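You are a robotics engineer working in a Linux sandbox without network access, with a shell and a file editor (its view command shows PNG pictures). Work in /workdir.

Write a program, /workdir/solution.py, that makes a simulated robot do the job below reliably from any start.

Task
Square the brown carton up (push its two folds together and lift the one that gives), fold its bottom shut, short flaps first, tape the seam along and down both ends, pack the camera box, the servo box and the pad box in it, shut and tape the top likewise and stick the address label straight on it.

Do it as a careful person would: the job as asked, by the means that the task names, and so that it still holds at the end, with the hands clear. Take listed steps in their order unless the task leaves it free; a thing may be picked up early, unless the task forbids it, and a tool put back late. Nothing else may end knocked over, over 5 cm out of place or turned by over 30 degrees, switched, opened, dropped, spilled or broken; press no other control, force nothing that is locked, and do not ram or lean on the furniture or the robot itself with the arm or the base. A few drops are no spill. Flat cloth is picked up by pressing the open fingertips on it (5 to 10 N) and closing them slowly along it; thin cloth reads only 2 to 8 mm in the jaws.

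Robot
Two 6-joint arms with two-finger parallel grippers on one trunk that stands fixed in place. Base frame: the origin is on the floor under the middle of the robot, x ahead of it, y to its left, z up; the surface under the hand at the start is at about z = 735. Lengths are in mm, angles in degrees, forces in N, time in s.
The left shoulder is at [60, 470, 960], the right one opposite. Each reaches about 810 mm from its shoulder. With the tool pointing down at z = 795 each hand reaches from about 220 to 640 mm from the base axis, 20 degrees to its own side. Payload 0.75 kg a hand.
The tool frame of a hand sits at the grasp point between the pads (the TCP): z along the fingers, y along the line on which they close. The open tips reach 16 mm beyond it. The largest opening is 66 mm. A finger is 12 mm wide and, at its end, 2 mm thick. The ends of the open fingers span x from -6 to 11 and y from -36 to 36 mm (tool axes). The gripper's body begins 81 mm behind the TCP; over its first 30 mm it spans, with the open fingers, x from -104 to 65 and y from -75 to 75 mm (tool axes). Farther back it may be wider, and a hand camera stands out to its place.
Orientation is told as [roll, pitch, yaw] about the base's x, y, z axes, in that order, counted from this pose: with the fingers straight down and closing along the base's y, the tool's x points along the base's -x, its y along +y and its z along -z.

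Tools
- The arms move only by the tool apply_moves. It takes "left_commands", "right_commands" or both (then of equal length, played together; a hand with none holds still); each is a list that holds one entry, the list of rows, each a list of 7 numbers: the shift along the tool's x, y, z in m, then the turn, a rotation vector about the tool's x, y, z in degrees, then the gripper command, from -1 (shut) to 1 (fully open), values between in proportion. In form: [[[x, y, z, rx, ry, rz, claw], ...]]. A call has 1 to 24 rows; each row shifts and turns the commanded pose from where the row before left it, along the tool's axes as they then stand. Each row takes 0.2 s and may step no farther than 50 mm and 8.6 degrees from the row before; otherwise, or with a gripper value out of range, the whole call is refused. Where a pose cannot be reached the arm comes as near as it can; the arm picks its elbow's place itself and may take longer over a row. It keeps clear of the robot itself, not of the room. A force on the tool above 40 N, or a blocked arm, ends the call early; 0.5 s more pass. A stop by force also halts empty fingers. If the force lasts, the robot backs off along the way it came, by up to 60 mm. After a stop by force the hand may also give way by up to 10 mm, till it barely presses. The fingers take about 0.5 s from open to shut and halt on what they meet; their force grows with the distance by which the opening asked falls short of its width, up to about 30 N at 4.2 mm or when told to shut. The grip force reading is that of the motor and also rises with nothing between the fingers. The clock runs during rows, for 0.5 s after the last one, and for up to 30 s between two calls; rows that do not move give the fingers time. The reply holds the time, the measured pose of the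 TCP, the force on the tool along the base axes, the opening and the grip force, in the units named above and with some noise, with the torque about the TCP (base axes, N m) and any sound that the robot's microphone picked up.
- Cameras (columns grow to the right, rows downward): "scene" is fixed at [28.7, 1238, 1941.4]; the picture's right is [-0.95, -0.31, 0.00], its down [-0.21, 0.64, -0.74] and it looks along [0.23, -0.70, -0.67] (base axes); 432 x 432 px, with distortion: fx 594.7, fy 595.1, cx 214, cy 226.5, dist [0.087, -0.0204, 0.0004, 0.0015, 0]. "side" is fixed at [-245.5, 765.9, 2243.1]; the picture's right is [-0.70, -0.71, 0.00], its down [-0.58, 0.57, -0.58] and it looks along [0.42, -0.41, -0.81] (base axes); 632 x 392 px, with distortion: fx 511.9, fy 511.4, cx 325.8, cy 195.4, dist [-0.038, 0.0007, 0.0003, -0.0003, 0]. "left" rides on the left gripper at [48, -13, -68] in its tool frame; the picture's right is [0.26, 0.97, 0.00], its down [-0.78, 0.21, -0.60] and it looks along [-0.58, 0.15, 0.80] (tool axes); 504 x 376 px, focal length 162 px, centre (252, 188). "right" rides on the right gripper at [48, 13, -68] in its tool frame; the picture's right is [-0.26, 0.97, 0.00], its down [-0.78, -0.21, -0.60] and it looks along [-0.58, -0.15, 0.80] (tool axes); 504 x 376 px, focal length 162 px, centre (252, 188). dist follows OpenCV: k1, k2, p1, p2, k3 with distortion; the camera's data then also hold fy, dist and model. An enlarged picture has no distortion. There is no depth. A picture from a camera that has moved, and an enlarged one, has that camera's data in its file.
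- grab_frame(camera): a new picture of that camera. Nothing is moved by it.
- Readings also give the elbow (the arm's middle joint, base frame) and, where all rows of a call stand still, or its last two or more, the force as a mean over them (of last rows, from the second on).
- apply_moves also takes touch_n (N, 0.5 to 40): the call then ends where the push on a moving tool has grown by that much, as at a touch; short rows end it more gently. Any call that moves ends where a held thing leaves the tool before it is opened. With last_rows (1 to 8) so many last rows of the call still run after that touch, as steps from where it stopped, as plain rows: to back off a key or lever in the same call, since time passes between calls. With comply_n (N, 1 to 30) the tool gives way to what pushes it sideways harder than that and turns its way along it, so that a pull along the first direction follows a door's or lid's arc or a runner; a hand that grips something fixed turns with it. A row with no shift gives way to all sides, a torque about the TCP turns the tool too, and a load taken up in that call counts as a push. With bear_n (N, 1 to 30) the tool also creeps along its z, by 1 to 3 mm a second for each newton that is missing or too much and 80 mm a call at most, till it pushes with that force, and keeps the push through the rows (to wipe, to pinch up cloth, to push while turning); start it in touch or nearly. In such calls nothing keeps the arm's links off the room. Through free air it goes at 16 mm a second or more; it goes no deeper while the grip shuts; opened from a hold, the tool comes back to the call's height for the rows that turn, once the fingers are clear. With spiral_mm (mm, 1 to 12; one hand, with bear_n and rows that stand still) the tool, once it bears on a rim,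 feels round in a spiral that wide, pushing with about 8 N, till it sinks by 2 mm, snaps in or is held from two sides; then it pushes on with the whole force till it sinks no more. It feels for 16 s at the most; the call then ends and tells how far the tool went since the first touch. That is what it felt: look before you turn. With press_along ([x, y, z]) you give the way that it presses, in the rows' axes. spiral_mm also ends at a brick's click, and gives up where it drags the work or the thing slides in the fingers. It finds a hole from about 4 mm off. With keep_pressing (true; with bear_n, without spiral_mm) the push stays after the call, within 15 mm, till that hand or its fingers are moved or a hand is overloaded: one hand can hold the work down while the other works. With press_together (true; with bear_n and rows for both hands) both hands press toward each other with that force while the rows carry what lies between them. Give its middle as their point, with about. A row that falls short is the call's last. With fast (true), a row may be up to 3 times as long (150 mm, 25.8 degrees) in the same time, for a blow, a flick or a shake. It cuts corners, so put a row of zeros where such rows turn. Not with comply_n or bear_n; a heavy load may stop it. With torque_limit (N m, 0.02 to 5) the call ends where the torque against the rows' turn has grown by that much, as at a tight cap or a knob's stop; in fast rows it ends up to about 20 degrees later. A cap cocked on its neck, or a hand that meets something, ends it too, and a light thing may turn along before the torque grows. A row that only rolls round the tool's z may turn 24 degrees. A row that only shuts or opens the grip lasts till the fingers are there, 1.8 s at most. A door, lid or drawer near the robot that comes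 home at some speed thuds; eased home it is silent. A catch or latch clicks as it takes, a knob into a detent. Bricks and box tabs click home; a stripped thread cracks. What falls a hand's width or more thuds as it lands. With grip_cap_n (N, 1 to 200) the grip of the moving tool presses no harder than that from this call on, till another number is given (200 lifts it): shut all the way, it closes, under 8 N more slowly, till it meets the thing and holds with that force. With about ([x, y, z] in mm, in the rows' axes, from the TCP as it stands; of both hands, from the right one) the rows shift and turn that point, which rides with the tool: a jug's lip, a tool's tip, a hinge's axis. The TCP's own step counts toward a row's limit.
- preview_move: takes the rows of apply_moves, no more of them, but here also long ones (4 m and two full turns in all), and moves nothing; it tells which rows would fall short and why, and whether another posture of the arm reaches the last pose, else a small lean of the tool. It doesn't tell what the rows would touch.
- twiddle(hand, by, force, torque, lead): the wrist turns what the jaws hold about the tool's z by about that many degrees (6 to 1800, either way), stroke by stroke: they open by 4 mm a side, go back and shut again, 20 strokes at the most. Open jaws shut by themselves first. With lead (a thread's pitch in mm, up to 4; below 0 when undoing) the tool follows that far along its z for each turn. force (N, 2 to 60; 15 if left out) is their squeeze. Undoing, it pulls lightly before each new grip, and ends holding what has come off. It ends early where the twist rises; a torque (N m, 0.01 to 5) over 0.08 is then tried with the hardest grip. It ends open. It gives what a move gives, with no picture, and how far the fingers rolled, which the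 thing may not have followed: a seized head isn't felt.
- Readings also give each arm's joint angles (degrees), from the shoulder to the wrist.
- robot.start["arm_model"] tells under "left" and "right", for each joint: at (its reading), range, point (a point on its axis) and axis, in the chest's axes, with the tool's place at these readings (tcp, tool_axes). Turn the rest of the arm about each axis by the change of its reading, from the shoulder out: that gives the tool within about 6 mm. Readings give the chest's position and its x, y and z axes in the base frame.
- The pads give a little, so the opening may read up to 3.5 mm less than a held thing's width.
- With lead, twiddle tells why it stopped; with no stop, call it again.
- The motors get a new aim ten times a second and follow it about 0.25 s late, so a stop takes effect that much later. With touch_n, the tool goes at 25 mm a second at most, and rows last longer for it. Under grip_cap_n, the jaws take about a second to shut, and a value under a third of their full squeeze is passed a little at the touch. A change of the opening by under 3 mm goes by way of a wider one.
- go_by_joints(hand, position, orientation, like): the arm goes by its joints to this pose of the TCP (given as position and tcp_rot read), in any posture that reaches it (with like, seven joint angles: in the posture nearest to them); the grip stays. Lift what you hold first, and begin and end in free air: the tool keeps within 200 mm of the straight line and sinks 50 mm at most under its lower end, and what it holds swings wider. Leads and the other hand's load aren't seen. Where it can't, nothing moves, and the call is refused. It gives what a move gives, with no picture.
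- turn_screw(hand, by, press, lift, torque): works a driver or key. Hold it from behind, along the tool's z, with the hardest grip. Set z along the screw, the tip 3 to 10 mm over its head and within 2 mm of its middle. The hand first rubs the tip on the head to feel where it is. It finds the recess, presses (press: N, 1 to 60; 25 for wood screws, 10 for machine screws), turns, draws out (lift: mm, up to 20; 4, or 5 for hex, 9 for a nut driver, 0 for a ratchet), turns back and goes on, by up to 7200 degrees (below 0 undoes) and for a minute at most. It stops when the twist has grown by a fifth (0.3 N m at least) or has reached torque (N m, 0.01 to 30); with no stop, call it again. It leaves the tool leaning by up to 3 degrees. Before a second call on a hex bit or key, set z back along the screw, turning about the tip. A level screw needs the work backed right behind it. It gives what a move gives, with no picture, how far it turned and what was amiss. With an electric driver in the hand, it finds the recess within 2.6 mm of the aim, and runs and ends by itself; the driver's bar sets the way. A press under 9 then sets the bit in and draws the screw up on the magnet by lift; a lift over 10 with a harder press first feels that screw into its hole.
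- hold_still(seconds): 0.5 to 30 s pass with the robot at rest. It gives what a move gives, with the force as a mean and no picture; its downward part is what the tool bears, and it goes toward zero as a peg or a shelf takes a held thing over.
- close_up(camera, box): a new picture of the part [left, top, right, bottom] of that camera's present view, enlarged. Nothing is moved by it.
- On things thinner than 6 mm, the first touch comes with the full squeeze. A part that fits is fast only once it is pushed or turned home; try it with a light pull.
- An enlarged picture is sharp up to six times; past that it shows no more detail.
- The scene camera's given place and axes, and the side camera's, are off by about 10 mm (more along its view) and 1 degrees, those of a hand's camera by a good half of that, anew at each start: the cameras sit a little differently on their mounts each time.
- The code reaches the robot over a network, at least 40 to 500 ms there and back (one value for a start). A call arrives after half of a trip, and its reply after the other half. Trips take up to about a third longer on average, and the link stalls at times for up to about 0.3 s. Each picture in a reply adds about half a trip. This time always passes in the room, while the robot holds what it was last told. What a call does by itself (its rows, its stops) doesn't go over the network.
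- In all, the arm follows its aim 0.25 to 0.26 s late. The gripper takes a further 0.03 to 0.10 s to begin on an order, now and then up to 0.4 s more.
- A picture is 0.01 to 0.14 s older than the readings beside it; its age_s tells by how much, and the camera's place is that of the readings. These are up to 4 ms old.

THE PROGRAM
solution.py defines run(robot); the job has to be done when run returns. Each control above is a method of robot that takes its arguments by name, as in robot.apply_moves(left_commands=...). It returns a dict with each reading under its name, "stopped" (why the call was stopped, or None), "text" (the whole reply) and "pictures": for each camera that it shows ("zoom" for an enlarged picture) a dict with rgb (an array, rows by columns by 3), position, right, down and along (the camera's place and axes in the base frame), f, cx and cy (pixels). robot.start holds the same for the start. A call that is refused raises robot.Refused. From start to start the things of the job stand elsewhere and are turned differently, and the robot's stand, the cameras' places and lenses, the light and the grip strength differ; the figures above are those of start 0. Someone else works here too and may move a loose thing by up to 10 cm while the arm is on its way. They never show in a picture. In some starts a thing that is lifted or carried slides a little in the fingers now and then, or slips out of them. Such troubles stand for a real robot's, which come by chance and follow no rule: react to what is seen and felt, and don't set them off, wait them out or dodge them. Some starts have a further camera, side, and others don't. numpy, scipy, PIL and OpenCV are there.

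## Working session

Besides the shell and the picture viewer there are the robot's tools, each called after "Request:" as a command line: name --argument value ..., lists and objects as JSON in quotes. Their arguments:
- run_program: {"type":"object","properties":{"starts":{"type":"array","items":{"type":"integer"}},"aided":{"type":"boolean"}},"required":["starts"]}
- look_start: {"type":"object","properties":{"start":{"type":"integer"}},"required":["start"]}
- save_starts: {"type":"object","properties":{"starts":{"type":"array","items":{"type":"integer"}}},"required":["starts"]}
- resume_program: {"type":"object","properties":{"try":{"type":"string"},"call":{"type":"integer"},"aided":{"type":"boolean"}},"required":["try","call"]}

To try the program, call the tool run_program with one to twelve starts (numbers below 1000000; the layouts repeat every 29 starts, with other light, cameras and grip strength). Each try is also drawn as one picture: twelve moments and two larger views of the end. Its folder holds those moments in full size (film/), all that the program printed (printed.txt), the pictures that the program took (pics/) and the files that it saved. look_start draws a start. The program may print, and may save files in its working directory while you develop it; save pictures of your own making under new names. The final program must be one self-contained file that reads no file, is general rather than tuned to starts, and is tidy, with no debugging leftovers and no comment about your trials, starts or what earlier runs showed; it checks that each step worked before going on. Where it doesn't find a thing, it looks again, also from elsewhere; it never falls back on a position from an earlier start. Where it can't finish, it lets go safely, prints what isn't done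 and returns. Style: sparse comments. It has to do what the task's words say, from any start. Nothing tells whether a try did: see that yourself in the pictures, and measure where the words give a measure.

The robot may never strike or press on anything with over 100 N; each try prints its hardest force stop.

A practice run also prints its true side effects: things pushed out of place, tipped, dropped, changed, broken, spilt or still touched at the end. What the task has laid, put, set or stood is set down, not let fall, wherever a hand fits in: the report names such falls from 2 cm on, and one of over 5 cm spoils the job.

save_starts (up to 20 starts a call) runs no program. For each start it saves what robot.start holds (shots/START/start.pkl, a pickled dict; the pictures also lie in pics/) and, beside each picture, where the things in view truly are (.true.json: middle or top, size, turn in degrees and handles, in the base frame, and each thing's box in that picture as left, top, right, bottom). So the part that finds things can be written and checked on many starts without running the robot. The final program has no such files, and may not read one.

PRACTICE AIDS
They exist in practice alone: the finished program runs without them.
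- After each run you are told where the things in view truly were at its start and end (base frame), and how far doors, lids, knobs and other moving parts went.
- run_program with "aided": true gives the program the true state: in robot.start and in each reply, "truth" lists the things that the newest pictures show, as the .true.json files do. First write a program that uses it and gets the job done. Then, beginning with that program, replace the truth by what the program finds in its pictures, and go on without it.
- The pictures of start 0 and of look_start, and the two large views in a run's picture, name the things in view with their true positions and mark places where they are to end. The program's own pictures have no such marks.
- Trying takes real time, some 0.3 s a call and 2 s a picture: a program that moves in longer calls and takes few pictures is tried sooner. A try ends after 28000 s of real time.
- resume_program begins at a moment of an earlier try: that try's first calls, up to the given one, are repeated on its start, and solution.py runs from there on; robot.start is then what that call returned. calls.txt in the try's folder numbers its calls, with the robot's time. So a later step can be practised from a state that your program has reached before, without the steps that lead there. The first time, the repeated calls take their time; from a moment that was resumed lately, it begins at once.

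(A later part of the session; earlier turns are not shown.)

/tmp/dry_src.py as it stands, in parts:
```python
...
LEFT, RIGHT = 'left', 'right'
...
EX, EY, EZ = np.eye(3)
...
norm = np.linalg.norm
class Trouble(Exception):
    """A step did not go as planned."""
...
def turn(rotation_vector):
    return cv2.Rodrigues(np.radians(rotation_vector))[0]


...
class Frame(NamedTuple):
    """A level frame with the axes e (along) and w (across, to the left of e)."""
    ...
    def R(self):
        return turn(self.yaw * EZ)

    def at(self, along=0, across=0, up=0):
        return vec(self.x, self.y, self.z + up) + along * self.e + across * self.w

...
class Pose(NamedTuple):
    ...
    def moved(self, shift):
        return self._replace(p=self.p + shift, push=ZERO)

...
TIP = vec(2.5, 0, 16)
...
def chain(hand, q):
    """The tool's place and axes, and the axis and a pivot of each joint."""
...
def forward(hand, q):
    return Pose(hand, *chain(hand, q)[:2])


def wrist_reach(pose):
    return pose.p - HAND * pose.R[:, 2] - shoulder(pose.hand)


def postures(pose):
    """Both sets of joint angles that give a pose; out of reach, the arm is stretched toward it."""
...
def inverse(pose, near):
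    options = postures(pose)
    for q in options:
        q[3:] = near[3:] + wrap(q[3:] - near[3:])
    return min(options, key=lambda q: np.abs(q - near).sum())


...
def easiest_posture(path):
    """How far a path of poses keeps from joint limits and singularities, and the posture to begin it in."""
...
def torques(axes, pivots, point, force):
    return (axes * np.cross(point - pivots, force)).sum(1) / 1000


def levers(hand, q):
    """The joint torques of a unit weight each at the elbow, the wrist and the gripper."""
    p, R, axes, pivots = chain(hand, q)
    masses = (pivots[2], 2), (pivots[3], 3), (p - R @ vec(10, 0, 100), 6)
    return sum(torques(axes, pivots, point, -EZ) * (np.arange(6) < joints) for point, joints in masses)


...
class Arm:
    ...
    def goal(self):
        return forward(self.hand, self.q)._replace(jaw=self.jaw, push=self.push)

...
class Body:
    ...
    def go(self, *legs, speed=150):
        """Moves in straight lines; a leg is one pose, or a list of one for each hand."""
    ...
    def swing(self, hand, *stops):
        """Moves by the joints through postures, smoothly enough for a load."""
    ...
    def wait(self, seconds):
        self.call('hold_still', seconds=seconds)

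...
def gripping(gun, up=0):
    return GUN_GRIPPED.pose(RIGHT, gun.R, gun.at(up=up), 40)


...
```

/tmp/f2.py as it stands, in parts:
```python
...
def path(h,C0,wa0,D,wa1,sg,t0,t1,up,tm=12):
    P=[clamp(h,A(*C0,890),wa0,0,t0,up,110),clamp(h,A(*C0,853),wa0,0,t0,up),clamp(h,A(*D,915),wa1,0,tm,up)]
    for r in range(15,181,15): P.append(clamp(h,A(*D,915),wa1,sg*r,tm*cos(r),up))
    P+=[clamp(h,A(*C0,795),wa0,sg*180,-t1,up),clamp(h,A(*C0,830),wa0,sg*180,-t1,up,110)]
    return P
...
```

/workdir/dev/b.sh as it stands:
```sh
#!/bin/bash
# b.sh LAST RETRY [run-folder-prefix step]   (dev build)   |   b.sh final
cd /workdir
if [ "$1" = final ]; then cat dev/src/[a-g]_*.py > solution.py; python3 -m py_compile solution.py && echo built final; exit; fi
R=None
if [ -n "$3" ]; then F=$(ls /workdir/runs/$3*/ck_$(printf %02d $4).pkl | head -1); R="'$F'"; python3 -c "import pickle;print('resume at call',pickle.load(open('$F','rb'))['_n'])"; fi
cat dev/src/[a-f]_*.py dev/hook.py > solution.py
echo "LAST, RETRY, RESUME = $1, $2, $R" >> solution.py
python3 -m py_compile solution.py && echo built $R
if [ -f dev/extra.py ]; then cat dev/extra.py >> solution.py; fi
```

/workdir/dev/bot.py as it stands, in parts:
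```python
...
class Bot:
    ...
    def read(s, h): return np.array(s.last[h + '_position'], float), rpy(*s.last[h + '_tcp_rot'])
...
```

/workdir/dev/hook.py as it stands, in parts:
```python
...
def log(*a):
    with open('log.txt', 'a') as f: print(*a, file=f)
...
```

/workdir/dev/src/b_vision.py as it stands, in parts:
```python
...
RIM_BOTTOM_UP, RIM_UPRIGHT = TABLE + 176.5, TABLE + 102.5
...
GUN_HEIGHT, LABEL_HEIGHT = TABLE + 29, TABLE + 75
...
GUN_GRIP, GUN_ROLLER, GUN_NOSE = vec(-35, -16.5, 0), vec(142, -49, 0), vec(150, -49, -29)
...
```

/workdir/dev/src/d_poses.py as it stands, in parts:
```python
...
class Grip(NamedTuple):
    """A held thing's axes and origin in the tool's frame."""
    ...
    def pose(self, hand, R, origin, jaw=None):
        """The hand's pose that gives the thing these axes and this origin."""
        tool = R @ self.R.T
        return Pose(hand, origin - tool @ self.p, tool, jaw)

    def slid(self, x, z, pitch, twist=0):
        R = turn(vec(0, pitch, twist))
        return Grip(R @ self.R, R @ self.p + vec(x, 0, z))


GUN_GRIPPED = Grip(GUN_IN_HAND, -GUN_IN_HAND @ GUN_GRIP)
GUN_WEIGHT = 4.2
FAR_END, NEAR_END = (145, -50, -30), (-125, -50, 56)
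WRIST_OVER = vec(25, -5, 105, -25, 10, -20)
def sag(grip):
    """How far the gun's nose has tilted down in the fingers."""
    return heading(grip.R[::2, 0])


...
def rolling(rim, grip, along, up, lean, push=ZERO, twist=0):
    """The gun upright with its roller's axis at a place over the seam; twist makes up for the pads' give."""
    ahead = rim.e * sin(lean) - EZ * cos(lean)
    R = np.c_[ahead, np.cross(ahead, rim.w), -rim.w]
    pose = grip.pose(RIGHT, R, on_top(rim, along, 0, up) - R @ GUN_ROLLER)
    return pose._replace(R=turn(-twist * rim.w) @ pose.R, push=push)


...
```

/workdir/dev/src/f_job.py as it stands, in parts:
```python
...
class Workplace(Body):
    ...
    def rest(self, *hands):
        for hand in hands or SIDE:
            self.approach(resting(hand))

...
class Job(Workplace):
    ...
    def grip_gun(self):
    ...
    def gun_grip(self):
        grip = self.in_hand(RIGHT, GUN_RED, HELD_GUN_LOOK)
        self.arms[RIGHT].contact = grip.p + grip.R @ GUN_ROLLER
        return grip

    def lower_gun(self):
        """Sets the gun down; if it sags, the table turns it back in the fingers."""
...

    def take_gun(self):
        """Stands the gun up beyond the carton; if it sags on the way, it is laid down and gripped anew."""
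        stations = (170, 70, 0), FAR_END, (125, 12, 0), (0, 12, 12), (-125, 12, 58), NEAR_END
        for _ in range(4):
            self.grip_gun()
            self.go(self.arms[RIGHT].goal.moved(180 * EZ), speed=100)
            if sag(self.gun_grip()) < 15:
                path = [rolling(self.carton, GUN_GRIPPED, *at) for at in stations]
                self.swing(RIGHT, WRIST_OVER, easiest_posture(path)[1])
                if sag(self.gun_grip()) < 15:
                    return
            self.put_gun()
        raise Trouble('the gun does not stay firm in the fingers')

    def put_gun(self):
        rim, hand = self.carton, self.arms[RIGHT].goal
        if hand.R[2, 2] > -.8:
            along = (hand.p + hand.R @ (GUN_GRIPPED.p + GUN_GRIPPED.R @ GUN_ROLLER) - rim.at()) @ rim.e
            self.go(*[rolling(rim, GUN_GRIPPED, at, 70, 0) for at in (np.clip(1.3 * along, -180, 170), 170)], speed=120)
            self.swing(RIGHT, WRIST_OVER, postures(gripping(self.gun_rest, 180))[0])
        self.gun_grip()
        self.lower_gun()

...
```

```bash
cd /workdir; W=200 dev/L 089_start5 8 8 a | grep -v "fit" | head -40; W=150 dev/L 089_start5 8 8 | grep in_hand | cut -c1-80; for s in 1 4 9 6 10 16 2; do echo $s $(dev/L 089_start$s 8 8 | grep in_hand | head -3 | sed 's/.*sag \([-0-9.]*\).*force \([0-9.]*\).*/\1(\2)/'); done
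```

```text
## 089_start5/log.txt
===== 8 tape the bottom, call 326, 449s, cpu 36
   locate (384 -16 -39.1) [47.6 85.7 51.7 88. ] TRUE (386 -20 -39) z861 bB=51 fB=48 lB=88 lW=89 rB=88
  . 331 454s a  r [ 330 -320 1040] e[-2.4 -0.6  0.7] r0.5 F[ 2  1 -1] o39.9   
  . 332 456s g  r [ 373 -311  942] e[ 0.2 -0.   0.8] r0.4 F[-4 -2  0] o39.9   
  . 333 458s g  r [ 423 -277  854] e[0.5 0.1 0.5] r0.2 F[-3 -2  1] o39.9   
   find tape gun (455 -256 6.6) TRUE [458.0, -257.0, 764.0] 7.0 tilt 0
  . 337 460s a  r [ 422 -277  794] e[-1.5 -1.3 -0.1] r0.6 F[0 0 1] o39.9   
  . 338 462s a  r [ 422 -277  764] e[-2.3 -0.2 -0.5] r0.4 F[-1 -1  2] o39.9   
  . 339 463s a  r [ 422 -277  764] e[-2.1  0.1 -0.9] r0.3 F[-2 -1  5] o21.8   
  . 340 466s a  r [ 422 -277  944] e[-1.   0.6  1.1] r0.4 F[ 1  1 -7] o21.8   
   in_hand tape gun sag 28.5 [ 39.2 -16.5  16.4] force 22.3 [[0.67], [1.0], [0.52], [1.0], [0.98], [0.98]]
   in_hand tape gun sag 40.9 [ 37.8 -16.5  24.9] force 22.3 [[1.0], [1.0], [0.84], [0.98], [0.56], [0.3]]
  . 343 468s a  r [ 475 -271  890] e[1.1 0.1 3.8] r0.6 F[0 0 3] o21.7   
  . 344 473s a  r [ 413 -278  755] e[ 4.1  0.6 10.3] r1.1 F[-3 -3 22] o22.0   
  . 345 474s a  r [ 413 -278  757] e[3.8 0.7 8.5] r1.1 F[4 1 2] o21.9   
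  . 346 476s a  r [ 413 -278  757] e[3.8 0.5 8.5] r1.1 F[-1  0  0] o39.9   
  . 347 478s a  r [ 413 -278  888] e[-0.5  0.8 -0.1] r0.3 F[ 0  0 -2] o39.9   
  . 348 479s g  r [ 423 -277  854] e[ 1.7 -0.8  1.3] r0.4 F[-3 -2  1] o39.9   
   find tape gun (452 -257 6.7) TRUE [456.0, -257.0, 764.0] 7.0 tilt 0
  . 352 481s a  r [ 420 -277  794] e[-0.3 -3.6 -0.2] r0.3 F[ 2 -1  2] o39.9   
  . 353 483s a  r [ 420 -277  764] e[-2.  -0.5 -2.2] r0.5 F[-1 -1  2] o39.9   
  . 354 484s a  r [ 420 -277  764] e[-2.3 -0.1 -3.4] r0.5 F[-2 -1  7] o21.8   
  . 355 487s a  r [ 420 -277  944] e[-1.1  3.1  1.1] r0.4 F[ 0 -1 -6] o21.8   
   in_hand tape gun sag 52.5 [ 39.3 -16.5  30.2] force 21.5 [[0.48], [0.51], [0.52], [0.77], [0.91], [0.91]]
   in_hand tape gun sag 51.6 [ 39.9 -16.5  31. ] force 21.5 [[0.94], [0.89], [0.94], [0.14], [0.13], [0.16]]
  . 358 489s a  r [ 497 -269  912] e[-1.1 -0.9 -5. ] r1.1 F[-3 -1 -3] o21.8   
  . 359 495s a  r [ 412 -279  765] e[0.2 1.9 2.4] r0.4 F[1 0 1] o21.8   
  . 360 496s a  r [ 409 -279  749] e[ 3.6  2.8 10.3] r1.1 F[-4 -3 21] o22.1   
  . 361 497s a  r [ 409 -279  751] e[3.4 2.8 8.4] r1.1 F[3 1 5] o21.8   
  . 362 499s a  r [ 409 -279  751] e[3.6 2.7 8.5] r1.1 F[-1 -1  0] o39.8   
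  . 363 501s a  r [ 409 -279  882] e[0.4 3.5 1.2] r0.5 F[ 1 -1 -3] o39.8   
  . 364 502s g  r [ 423 -277  854] e[ 1.1 -0.7  1.3] r0.2 F[-4 -2  0] o39.8   
   find tape gun (447 -255 6.9) TRUE [450.0, -255.0, 764.0] 7.0 tilt 0
  . 368 504s a  r [ 414 -276  794] e[-0.6  0.2  0.3] r0.4 F[0 0 1] o39.8   
  . 369 506s a  r [ 414 -276  764] e[-1.9 -0.5 -0.1] r0.4 F[1 2 1] o39.8   
  . 370 507s a  r [ 414 -276  764] e[-1.9 -0.6 -0.8] r0.4 F[1 0 9] o22.0   
  . 371 510s a  r [ 414 -276  944] e[0.6 0.4 1.2] r0.4 F[ 1  0 -6] o22.1   
   in_hand tape gun sag 29.4 [ 39.3 -16.5  16.8] force 22.6 [[0.66], [0.98], [0.52], [0.98], [1.0], [1.0]]
   in_hand tape gun sag 42.8 [ 37.5 -16.5  26.1] force 22.6 [[0.96], [0.96], [0.85], [0.96], [0.63], [0.29]]
   in_hand tape gun sag 28.5 [ 39.2 -16.5  16.4] force 22.3 [[0.67], [1.0], [0.5
   in_hand tape gun sag 40.9 [ 37.8 -16.5  24.9] force 22.3 [[1.0], [1.0], [0.84
   in_hand tape gun sag 52.5 [ 39.3 -16.5  30.2] force 21.5 [[0.48], [0.51], [0.
   in_hand tape gun sag 51.6 [ 39.9 -16.5  31. ] force 21.5 [[0.94], [0.89], [0.
   in_hand tape gun sag 29.4 [ 39.3 -16.5  16.8] force 22.6 [[0.66], [0.98], [0.
   in_hand tape gun sag 42.8 [ 37.5 -16.5  26.1] force 22.6 [[0.96], [0.96], [0.
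   in_hand tape gun sag 26.3 [ 38.9 -16.5  14.6] force 22.0 [[0.86], [1.0], [0.5
   in_hand tape gun sag 38.4 [ 38.  -16.5  23.8] force 22.0 [[0.98], [0.98], [1.
   in_hand tape gun sag 53.7 [ 37.9 -16.5  33.3] force 22.0 [[0.47], [0.47], [0.
   in_hand tape gun sag 52.9 [ 38.4 -16.5  34.5] force 22.0 [[0.96], [0.55], [0.
   in_hand tape gun sag 31.1 [ 40.5 -16.5  17.9] force 22.1 [[0.46], [0.95], [0.
   in_hand tape gun sag 35.8 [ 40.2 -16.5  22.6] force 22.1 [[0.96], [0.93], [0.
   in_hand tape gun sag 52.6 [ 38.8 -16.5  29.7] force 22.2 [[0.51], [0.46], [0.
   in_hand tape gun sag 51.5 [ 39.3 -16.5  30.6] force 22.2 [[0.91], [0.7], [0.9
   in_hand tape gun sag 45.4 [ 35.8 -16.5  27.2] force 19.3 [[0.51], [0.49], [0.
   in_hand tape gun sag 52.7 [ 33.9 -16.5  31.7] force 19.3 [[0.94], [0.94], [0.
   in_hand tape gun sag 30.4 [ 38.6 -16.5  17.4] force 22.3 [[0.57], [0.98], [0.
   in_hand tape gun sag 44.2 [ 36.7 -16.5  26.5] force 22.3 [[0.96], [0.96], [0.
   in_hand tape gun sag 53.1 [ 37.1 -16.5  27.9] force 22.3 [[0.47], [0.48], [0.
   in_hand tape gun sag 53.1 [ 37.1 -16.5  27.9] force 22.3 [[0.92], [0.94], [0.
   in_hand tape gun sag 51.9 [ 34.3 -16.5  31.6] force 22.0 [[0.51], [0.5], [0.5
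   in_hand tape gun sag 53.5 [ 34.2 -16.5  34. ] force 22.0 [[0.96], [0.96], [0.
   in_hand tape gun sag 45.8 [ 36.5 -16.5  28. ] force 19.8 [[0.52], [0.66], [0.
   in_hand tape gun sag 54.2 [ 33.9 -16.5  33.7] force 19.8 [[0.96], [0.96], [0.
1 1.7(33.5) 2.0(32.9) 2.0(33.2)
4 1.8(32.7) 0.9(33.0) 0.9(33.0)
9 7.3(33.0) 7.3(32.6) 7.3(32.9)
6 0.0(33.1) 0.1(32.9) 0.1(33.2)
10 1.9(32.9) 2.4(32.9) 2.4(33.3)
16 2.0(33.2) 2.0(32.5) 2.0(32.8)
2 2.6(32.7) 2.6(33.4) 2.6(33.3)
```

```bash
cd /workdir; cat > /tmp/t3.py <<'EOF'
import sys; sys.argv=['x']
exec(open('/workdir/dev/dry2.py').read())
def load(pose):
    q = postures(pose)[0]; p, R, axes, pivots = chain(RIGHT, q)
    return 6.3 * levers(RIGHT, q)[1] + torques(axes, pivots, p + 60 * R[:, 0], -GUN_WEIGHT * EZ)[1]
stations = (170, 70, 0), FAR_END, (125, 12, 0), (0, 12, 12), (-125, 12, 58), NEAR_END, (-205,-50,20)
for z in RIM_BOTTOM_UP, RIM_UPRIGHT:
  rim=Frame(385,-20,-37,z)
  for s in 0,25,50:
    g=GUN_GRIPPED.slid(0,0,-s); path=[rolling(rim,g,*at) for at in stations]
    e,q=easiest_posture(path); print('z',z,'sag',s,'ease %.0f'%e, 'reach',np.array([norm(wrist_reach(p)) for p in path]),'load',np.round([load(p) for p in path],1).tolist())
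    if s!=25 and z==RIM_BOTTOM_UP:
        for p in path: q=inverse(p,q); print('     ',q)
rim=Frame(385,-20,-37,RIM_BOTTOM_UP)
q0=postures(gripping(Frame(500,-200,0,GUN_HEIGHT),180))[0]; q2=easiest_posture([rolling(rim,GUN_GRIPPED,*at) for at in stations])[1]
for a,b in (q0,WRIST_OVER),(WRIST_OVER,q2):
    for t in np.linspace(0,1,5):
        q=a+t*(b-a); p=forward(RIGHT,q); print(q,p.p,(-100*p.R[2]))
EOF
python3 /tmp/t3.py
```

```text
z 911.5 sag 0 ease 24 reach [450. 436. 409. 384. 454. 444. 440.] load [8.8, 9.7, 8.6, 8.0, 9.7, 9.9, 9.6]
      [ 25.  11.  95. -63. -32.  59.]
      [ 18.  30.  99. -48. -51.  65.]
      [ 31.  12. 106. -41. -35.  36.]
      [ 56.   7. 113.   5. -29. -17.]
      [  90.   27.   94.   56.  -47. -103.]
      [ 90.  33.  97.  49. -52. -92.]
      [ 88.  25.  98.  52. -47. -61.]
z 911.5 sag 25 ease 7 reach [507. 488. 461. 439. 523. 508. 491.] load [8.9, 10.0, 8.6, 8.1, 10.3, 10.4, 9.8]
z 911.5 sag 50 ease -4 reach [586. 565. 539. 521. 608. 590. 567.] load [9.8, 10.8, 9.3, 8.8, 11.5, 11.4, 10.5]
      [ 29.  27.  41.  16.  75. -23.]
      [ 16.  40.  54.  47.  71. -36.]
      [ 34.  19.  66.  14.  58. -22.]
      [ 59.  14.  73. -16.  55.   7.]
      [ 96.  63.  11. -67.  95.   7.]
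      [ 96.  55.  37. -65.  87.  24.]
      [ 88.  35.  52. -38.  70.  34.]
z 837.5 sag 0 ease 28 reach [423. 436. 390. 362. 446. 445. 432.] load [9.0, 9.9, 8.8, 8.3, 10.0, 10.1, 9.8]
z 837.5 sag 25 ease -3 reach [470. 476. 429. 406. 509. 502. 472.] load [9.0, 10.1, 8.7, 8.2, 10.5, 10.5, 9.9]
z 837.5 sag 50 ease 4 reach [545. 546. 502. 483. 592. 581. 542.] load [9.6, 10.8, 9.3, 8.8, 11.5, 11.4, 10.6]
[  32.   26.   76.    0.   78. -148.] [ 465. -216.  944.] [ -0.   0. 100.]
[  30.   18.   83.   -6.   61. -116.] [ 505. -232.  979.] [-23.  22.  95.]
[ 29.  10.  90. -12.  44. -84.] [ 534. -247. 1028.] [-15.  58.  80.]
[ 27.   3.  98. -19.  27. -52.] [ 545. -258. 1086.] [21. 78. 58.]
[ 25.  -5. 105. -25.  10. -20.] [ 535. -265. 1147.] [66. 68. 33.]
[ 25.  -5. 105. -25.  10. -20.] [ 535. -265. 1147.] [66. 68. 33.]
[ 25.  -1. 103. -34.  -1.  -0.] [ 553. -240. 1163.] [81. 56. 19.]
[ 25.   3. 100. -44. -11.  19.] [ 561. -209. 1172.] [91. 39.  9.]
[ 25.   7.  98. -53. -22.  39.] [ 559. -175. 1171.] [98. 21.  2.]
[ 25.  11.  95. -63. -32.  59.] [ 547. -142. 1160.] [100.   0.   0.]
```

```bash
cd /workdir; python3 - <<'EOF'
import sys; sys.path.insert(0,'dev'); from sub import sub
sub('d', '''    true = grip.slid(0, 0, sag(grip))
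    nose, down = true.p + true.R @ GUN_NOSE, true.pose(RIGHT, rest.R, rest.at(up=up))
''', '''    back = turn(sag(grip) * EY)
    true = Grip(back @ grip.R, back @ (grip.p - TIP) + TIP)
    nose, down = true.p + true.R @ GUN_NOSE - TIP, true.pose(RIGHT, rest.R, rest.at(up=up))
''')
sub('d', '''    """The upright hand, with the gun's nose on the table and a share of its sag still left."""''', '''    """The upright hand, with the gun's nose on the table and a share of its sag about the fingertips still left."""''')
EOF
cat > dev/extra.py <<'EOF'

def tape(self, last):
    global GUN_GRIPPED
    base = GUN_GRIPPED
    for dz, lean, dx in (0, 0, 0), (-9, 0, 0), (-5, 0, 0), (6, 0, 0), (12, 0, 0), (18, 0, 0), (-5, 15, 6), (6, 15, 8), (-5, -15, -6):
        GUN_GRIPPED = base.slid(-dx, dz, -lean)
        log('  TRY', dz, lean, dx)
        self.grip_gun()
        self.go(self.arms[RIGHT].goal.moved(110 * EZ), speed=100)
        self.gun_grip(); self.wait(2); self.gun_grip()
        self.lower_gun()
Job.tape = tape
EOF
dev/b.sh 8 0 089_start5 8
```

```text
resume at call 326
built '/workdir/runs/089_start5/ck_08.pkl'
```

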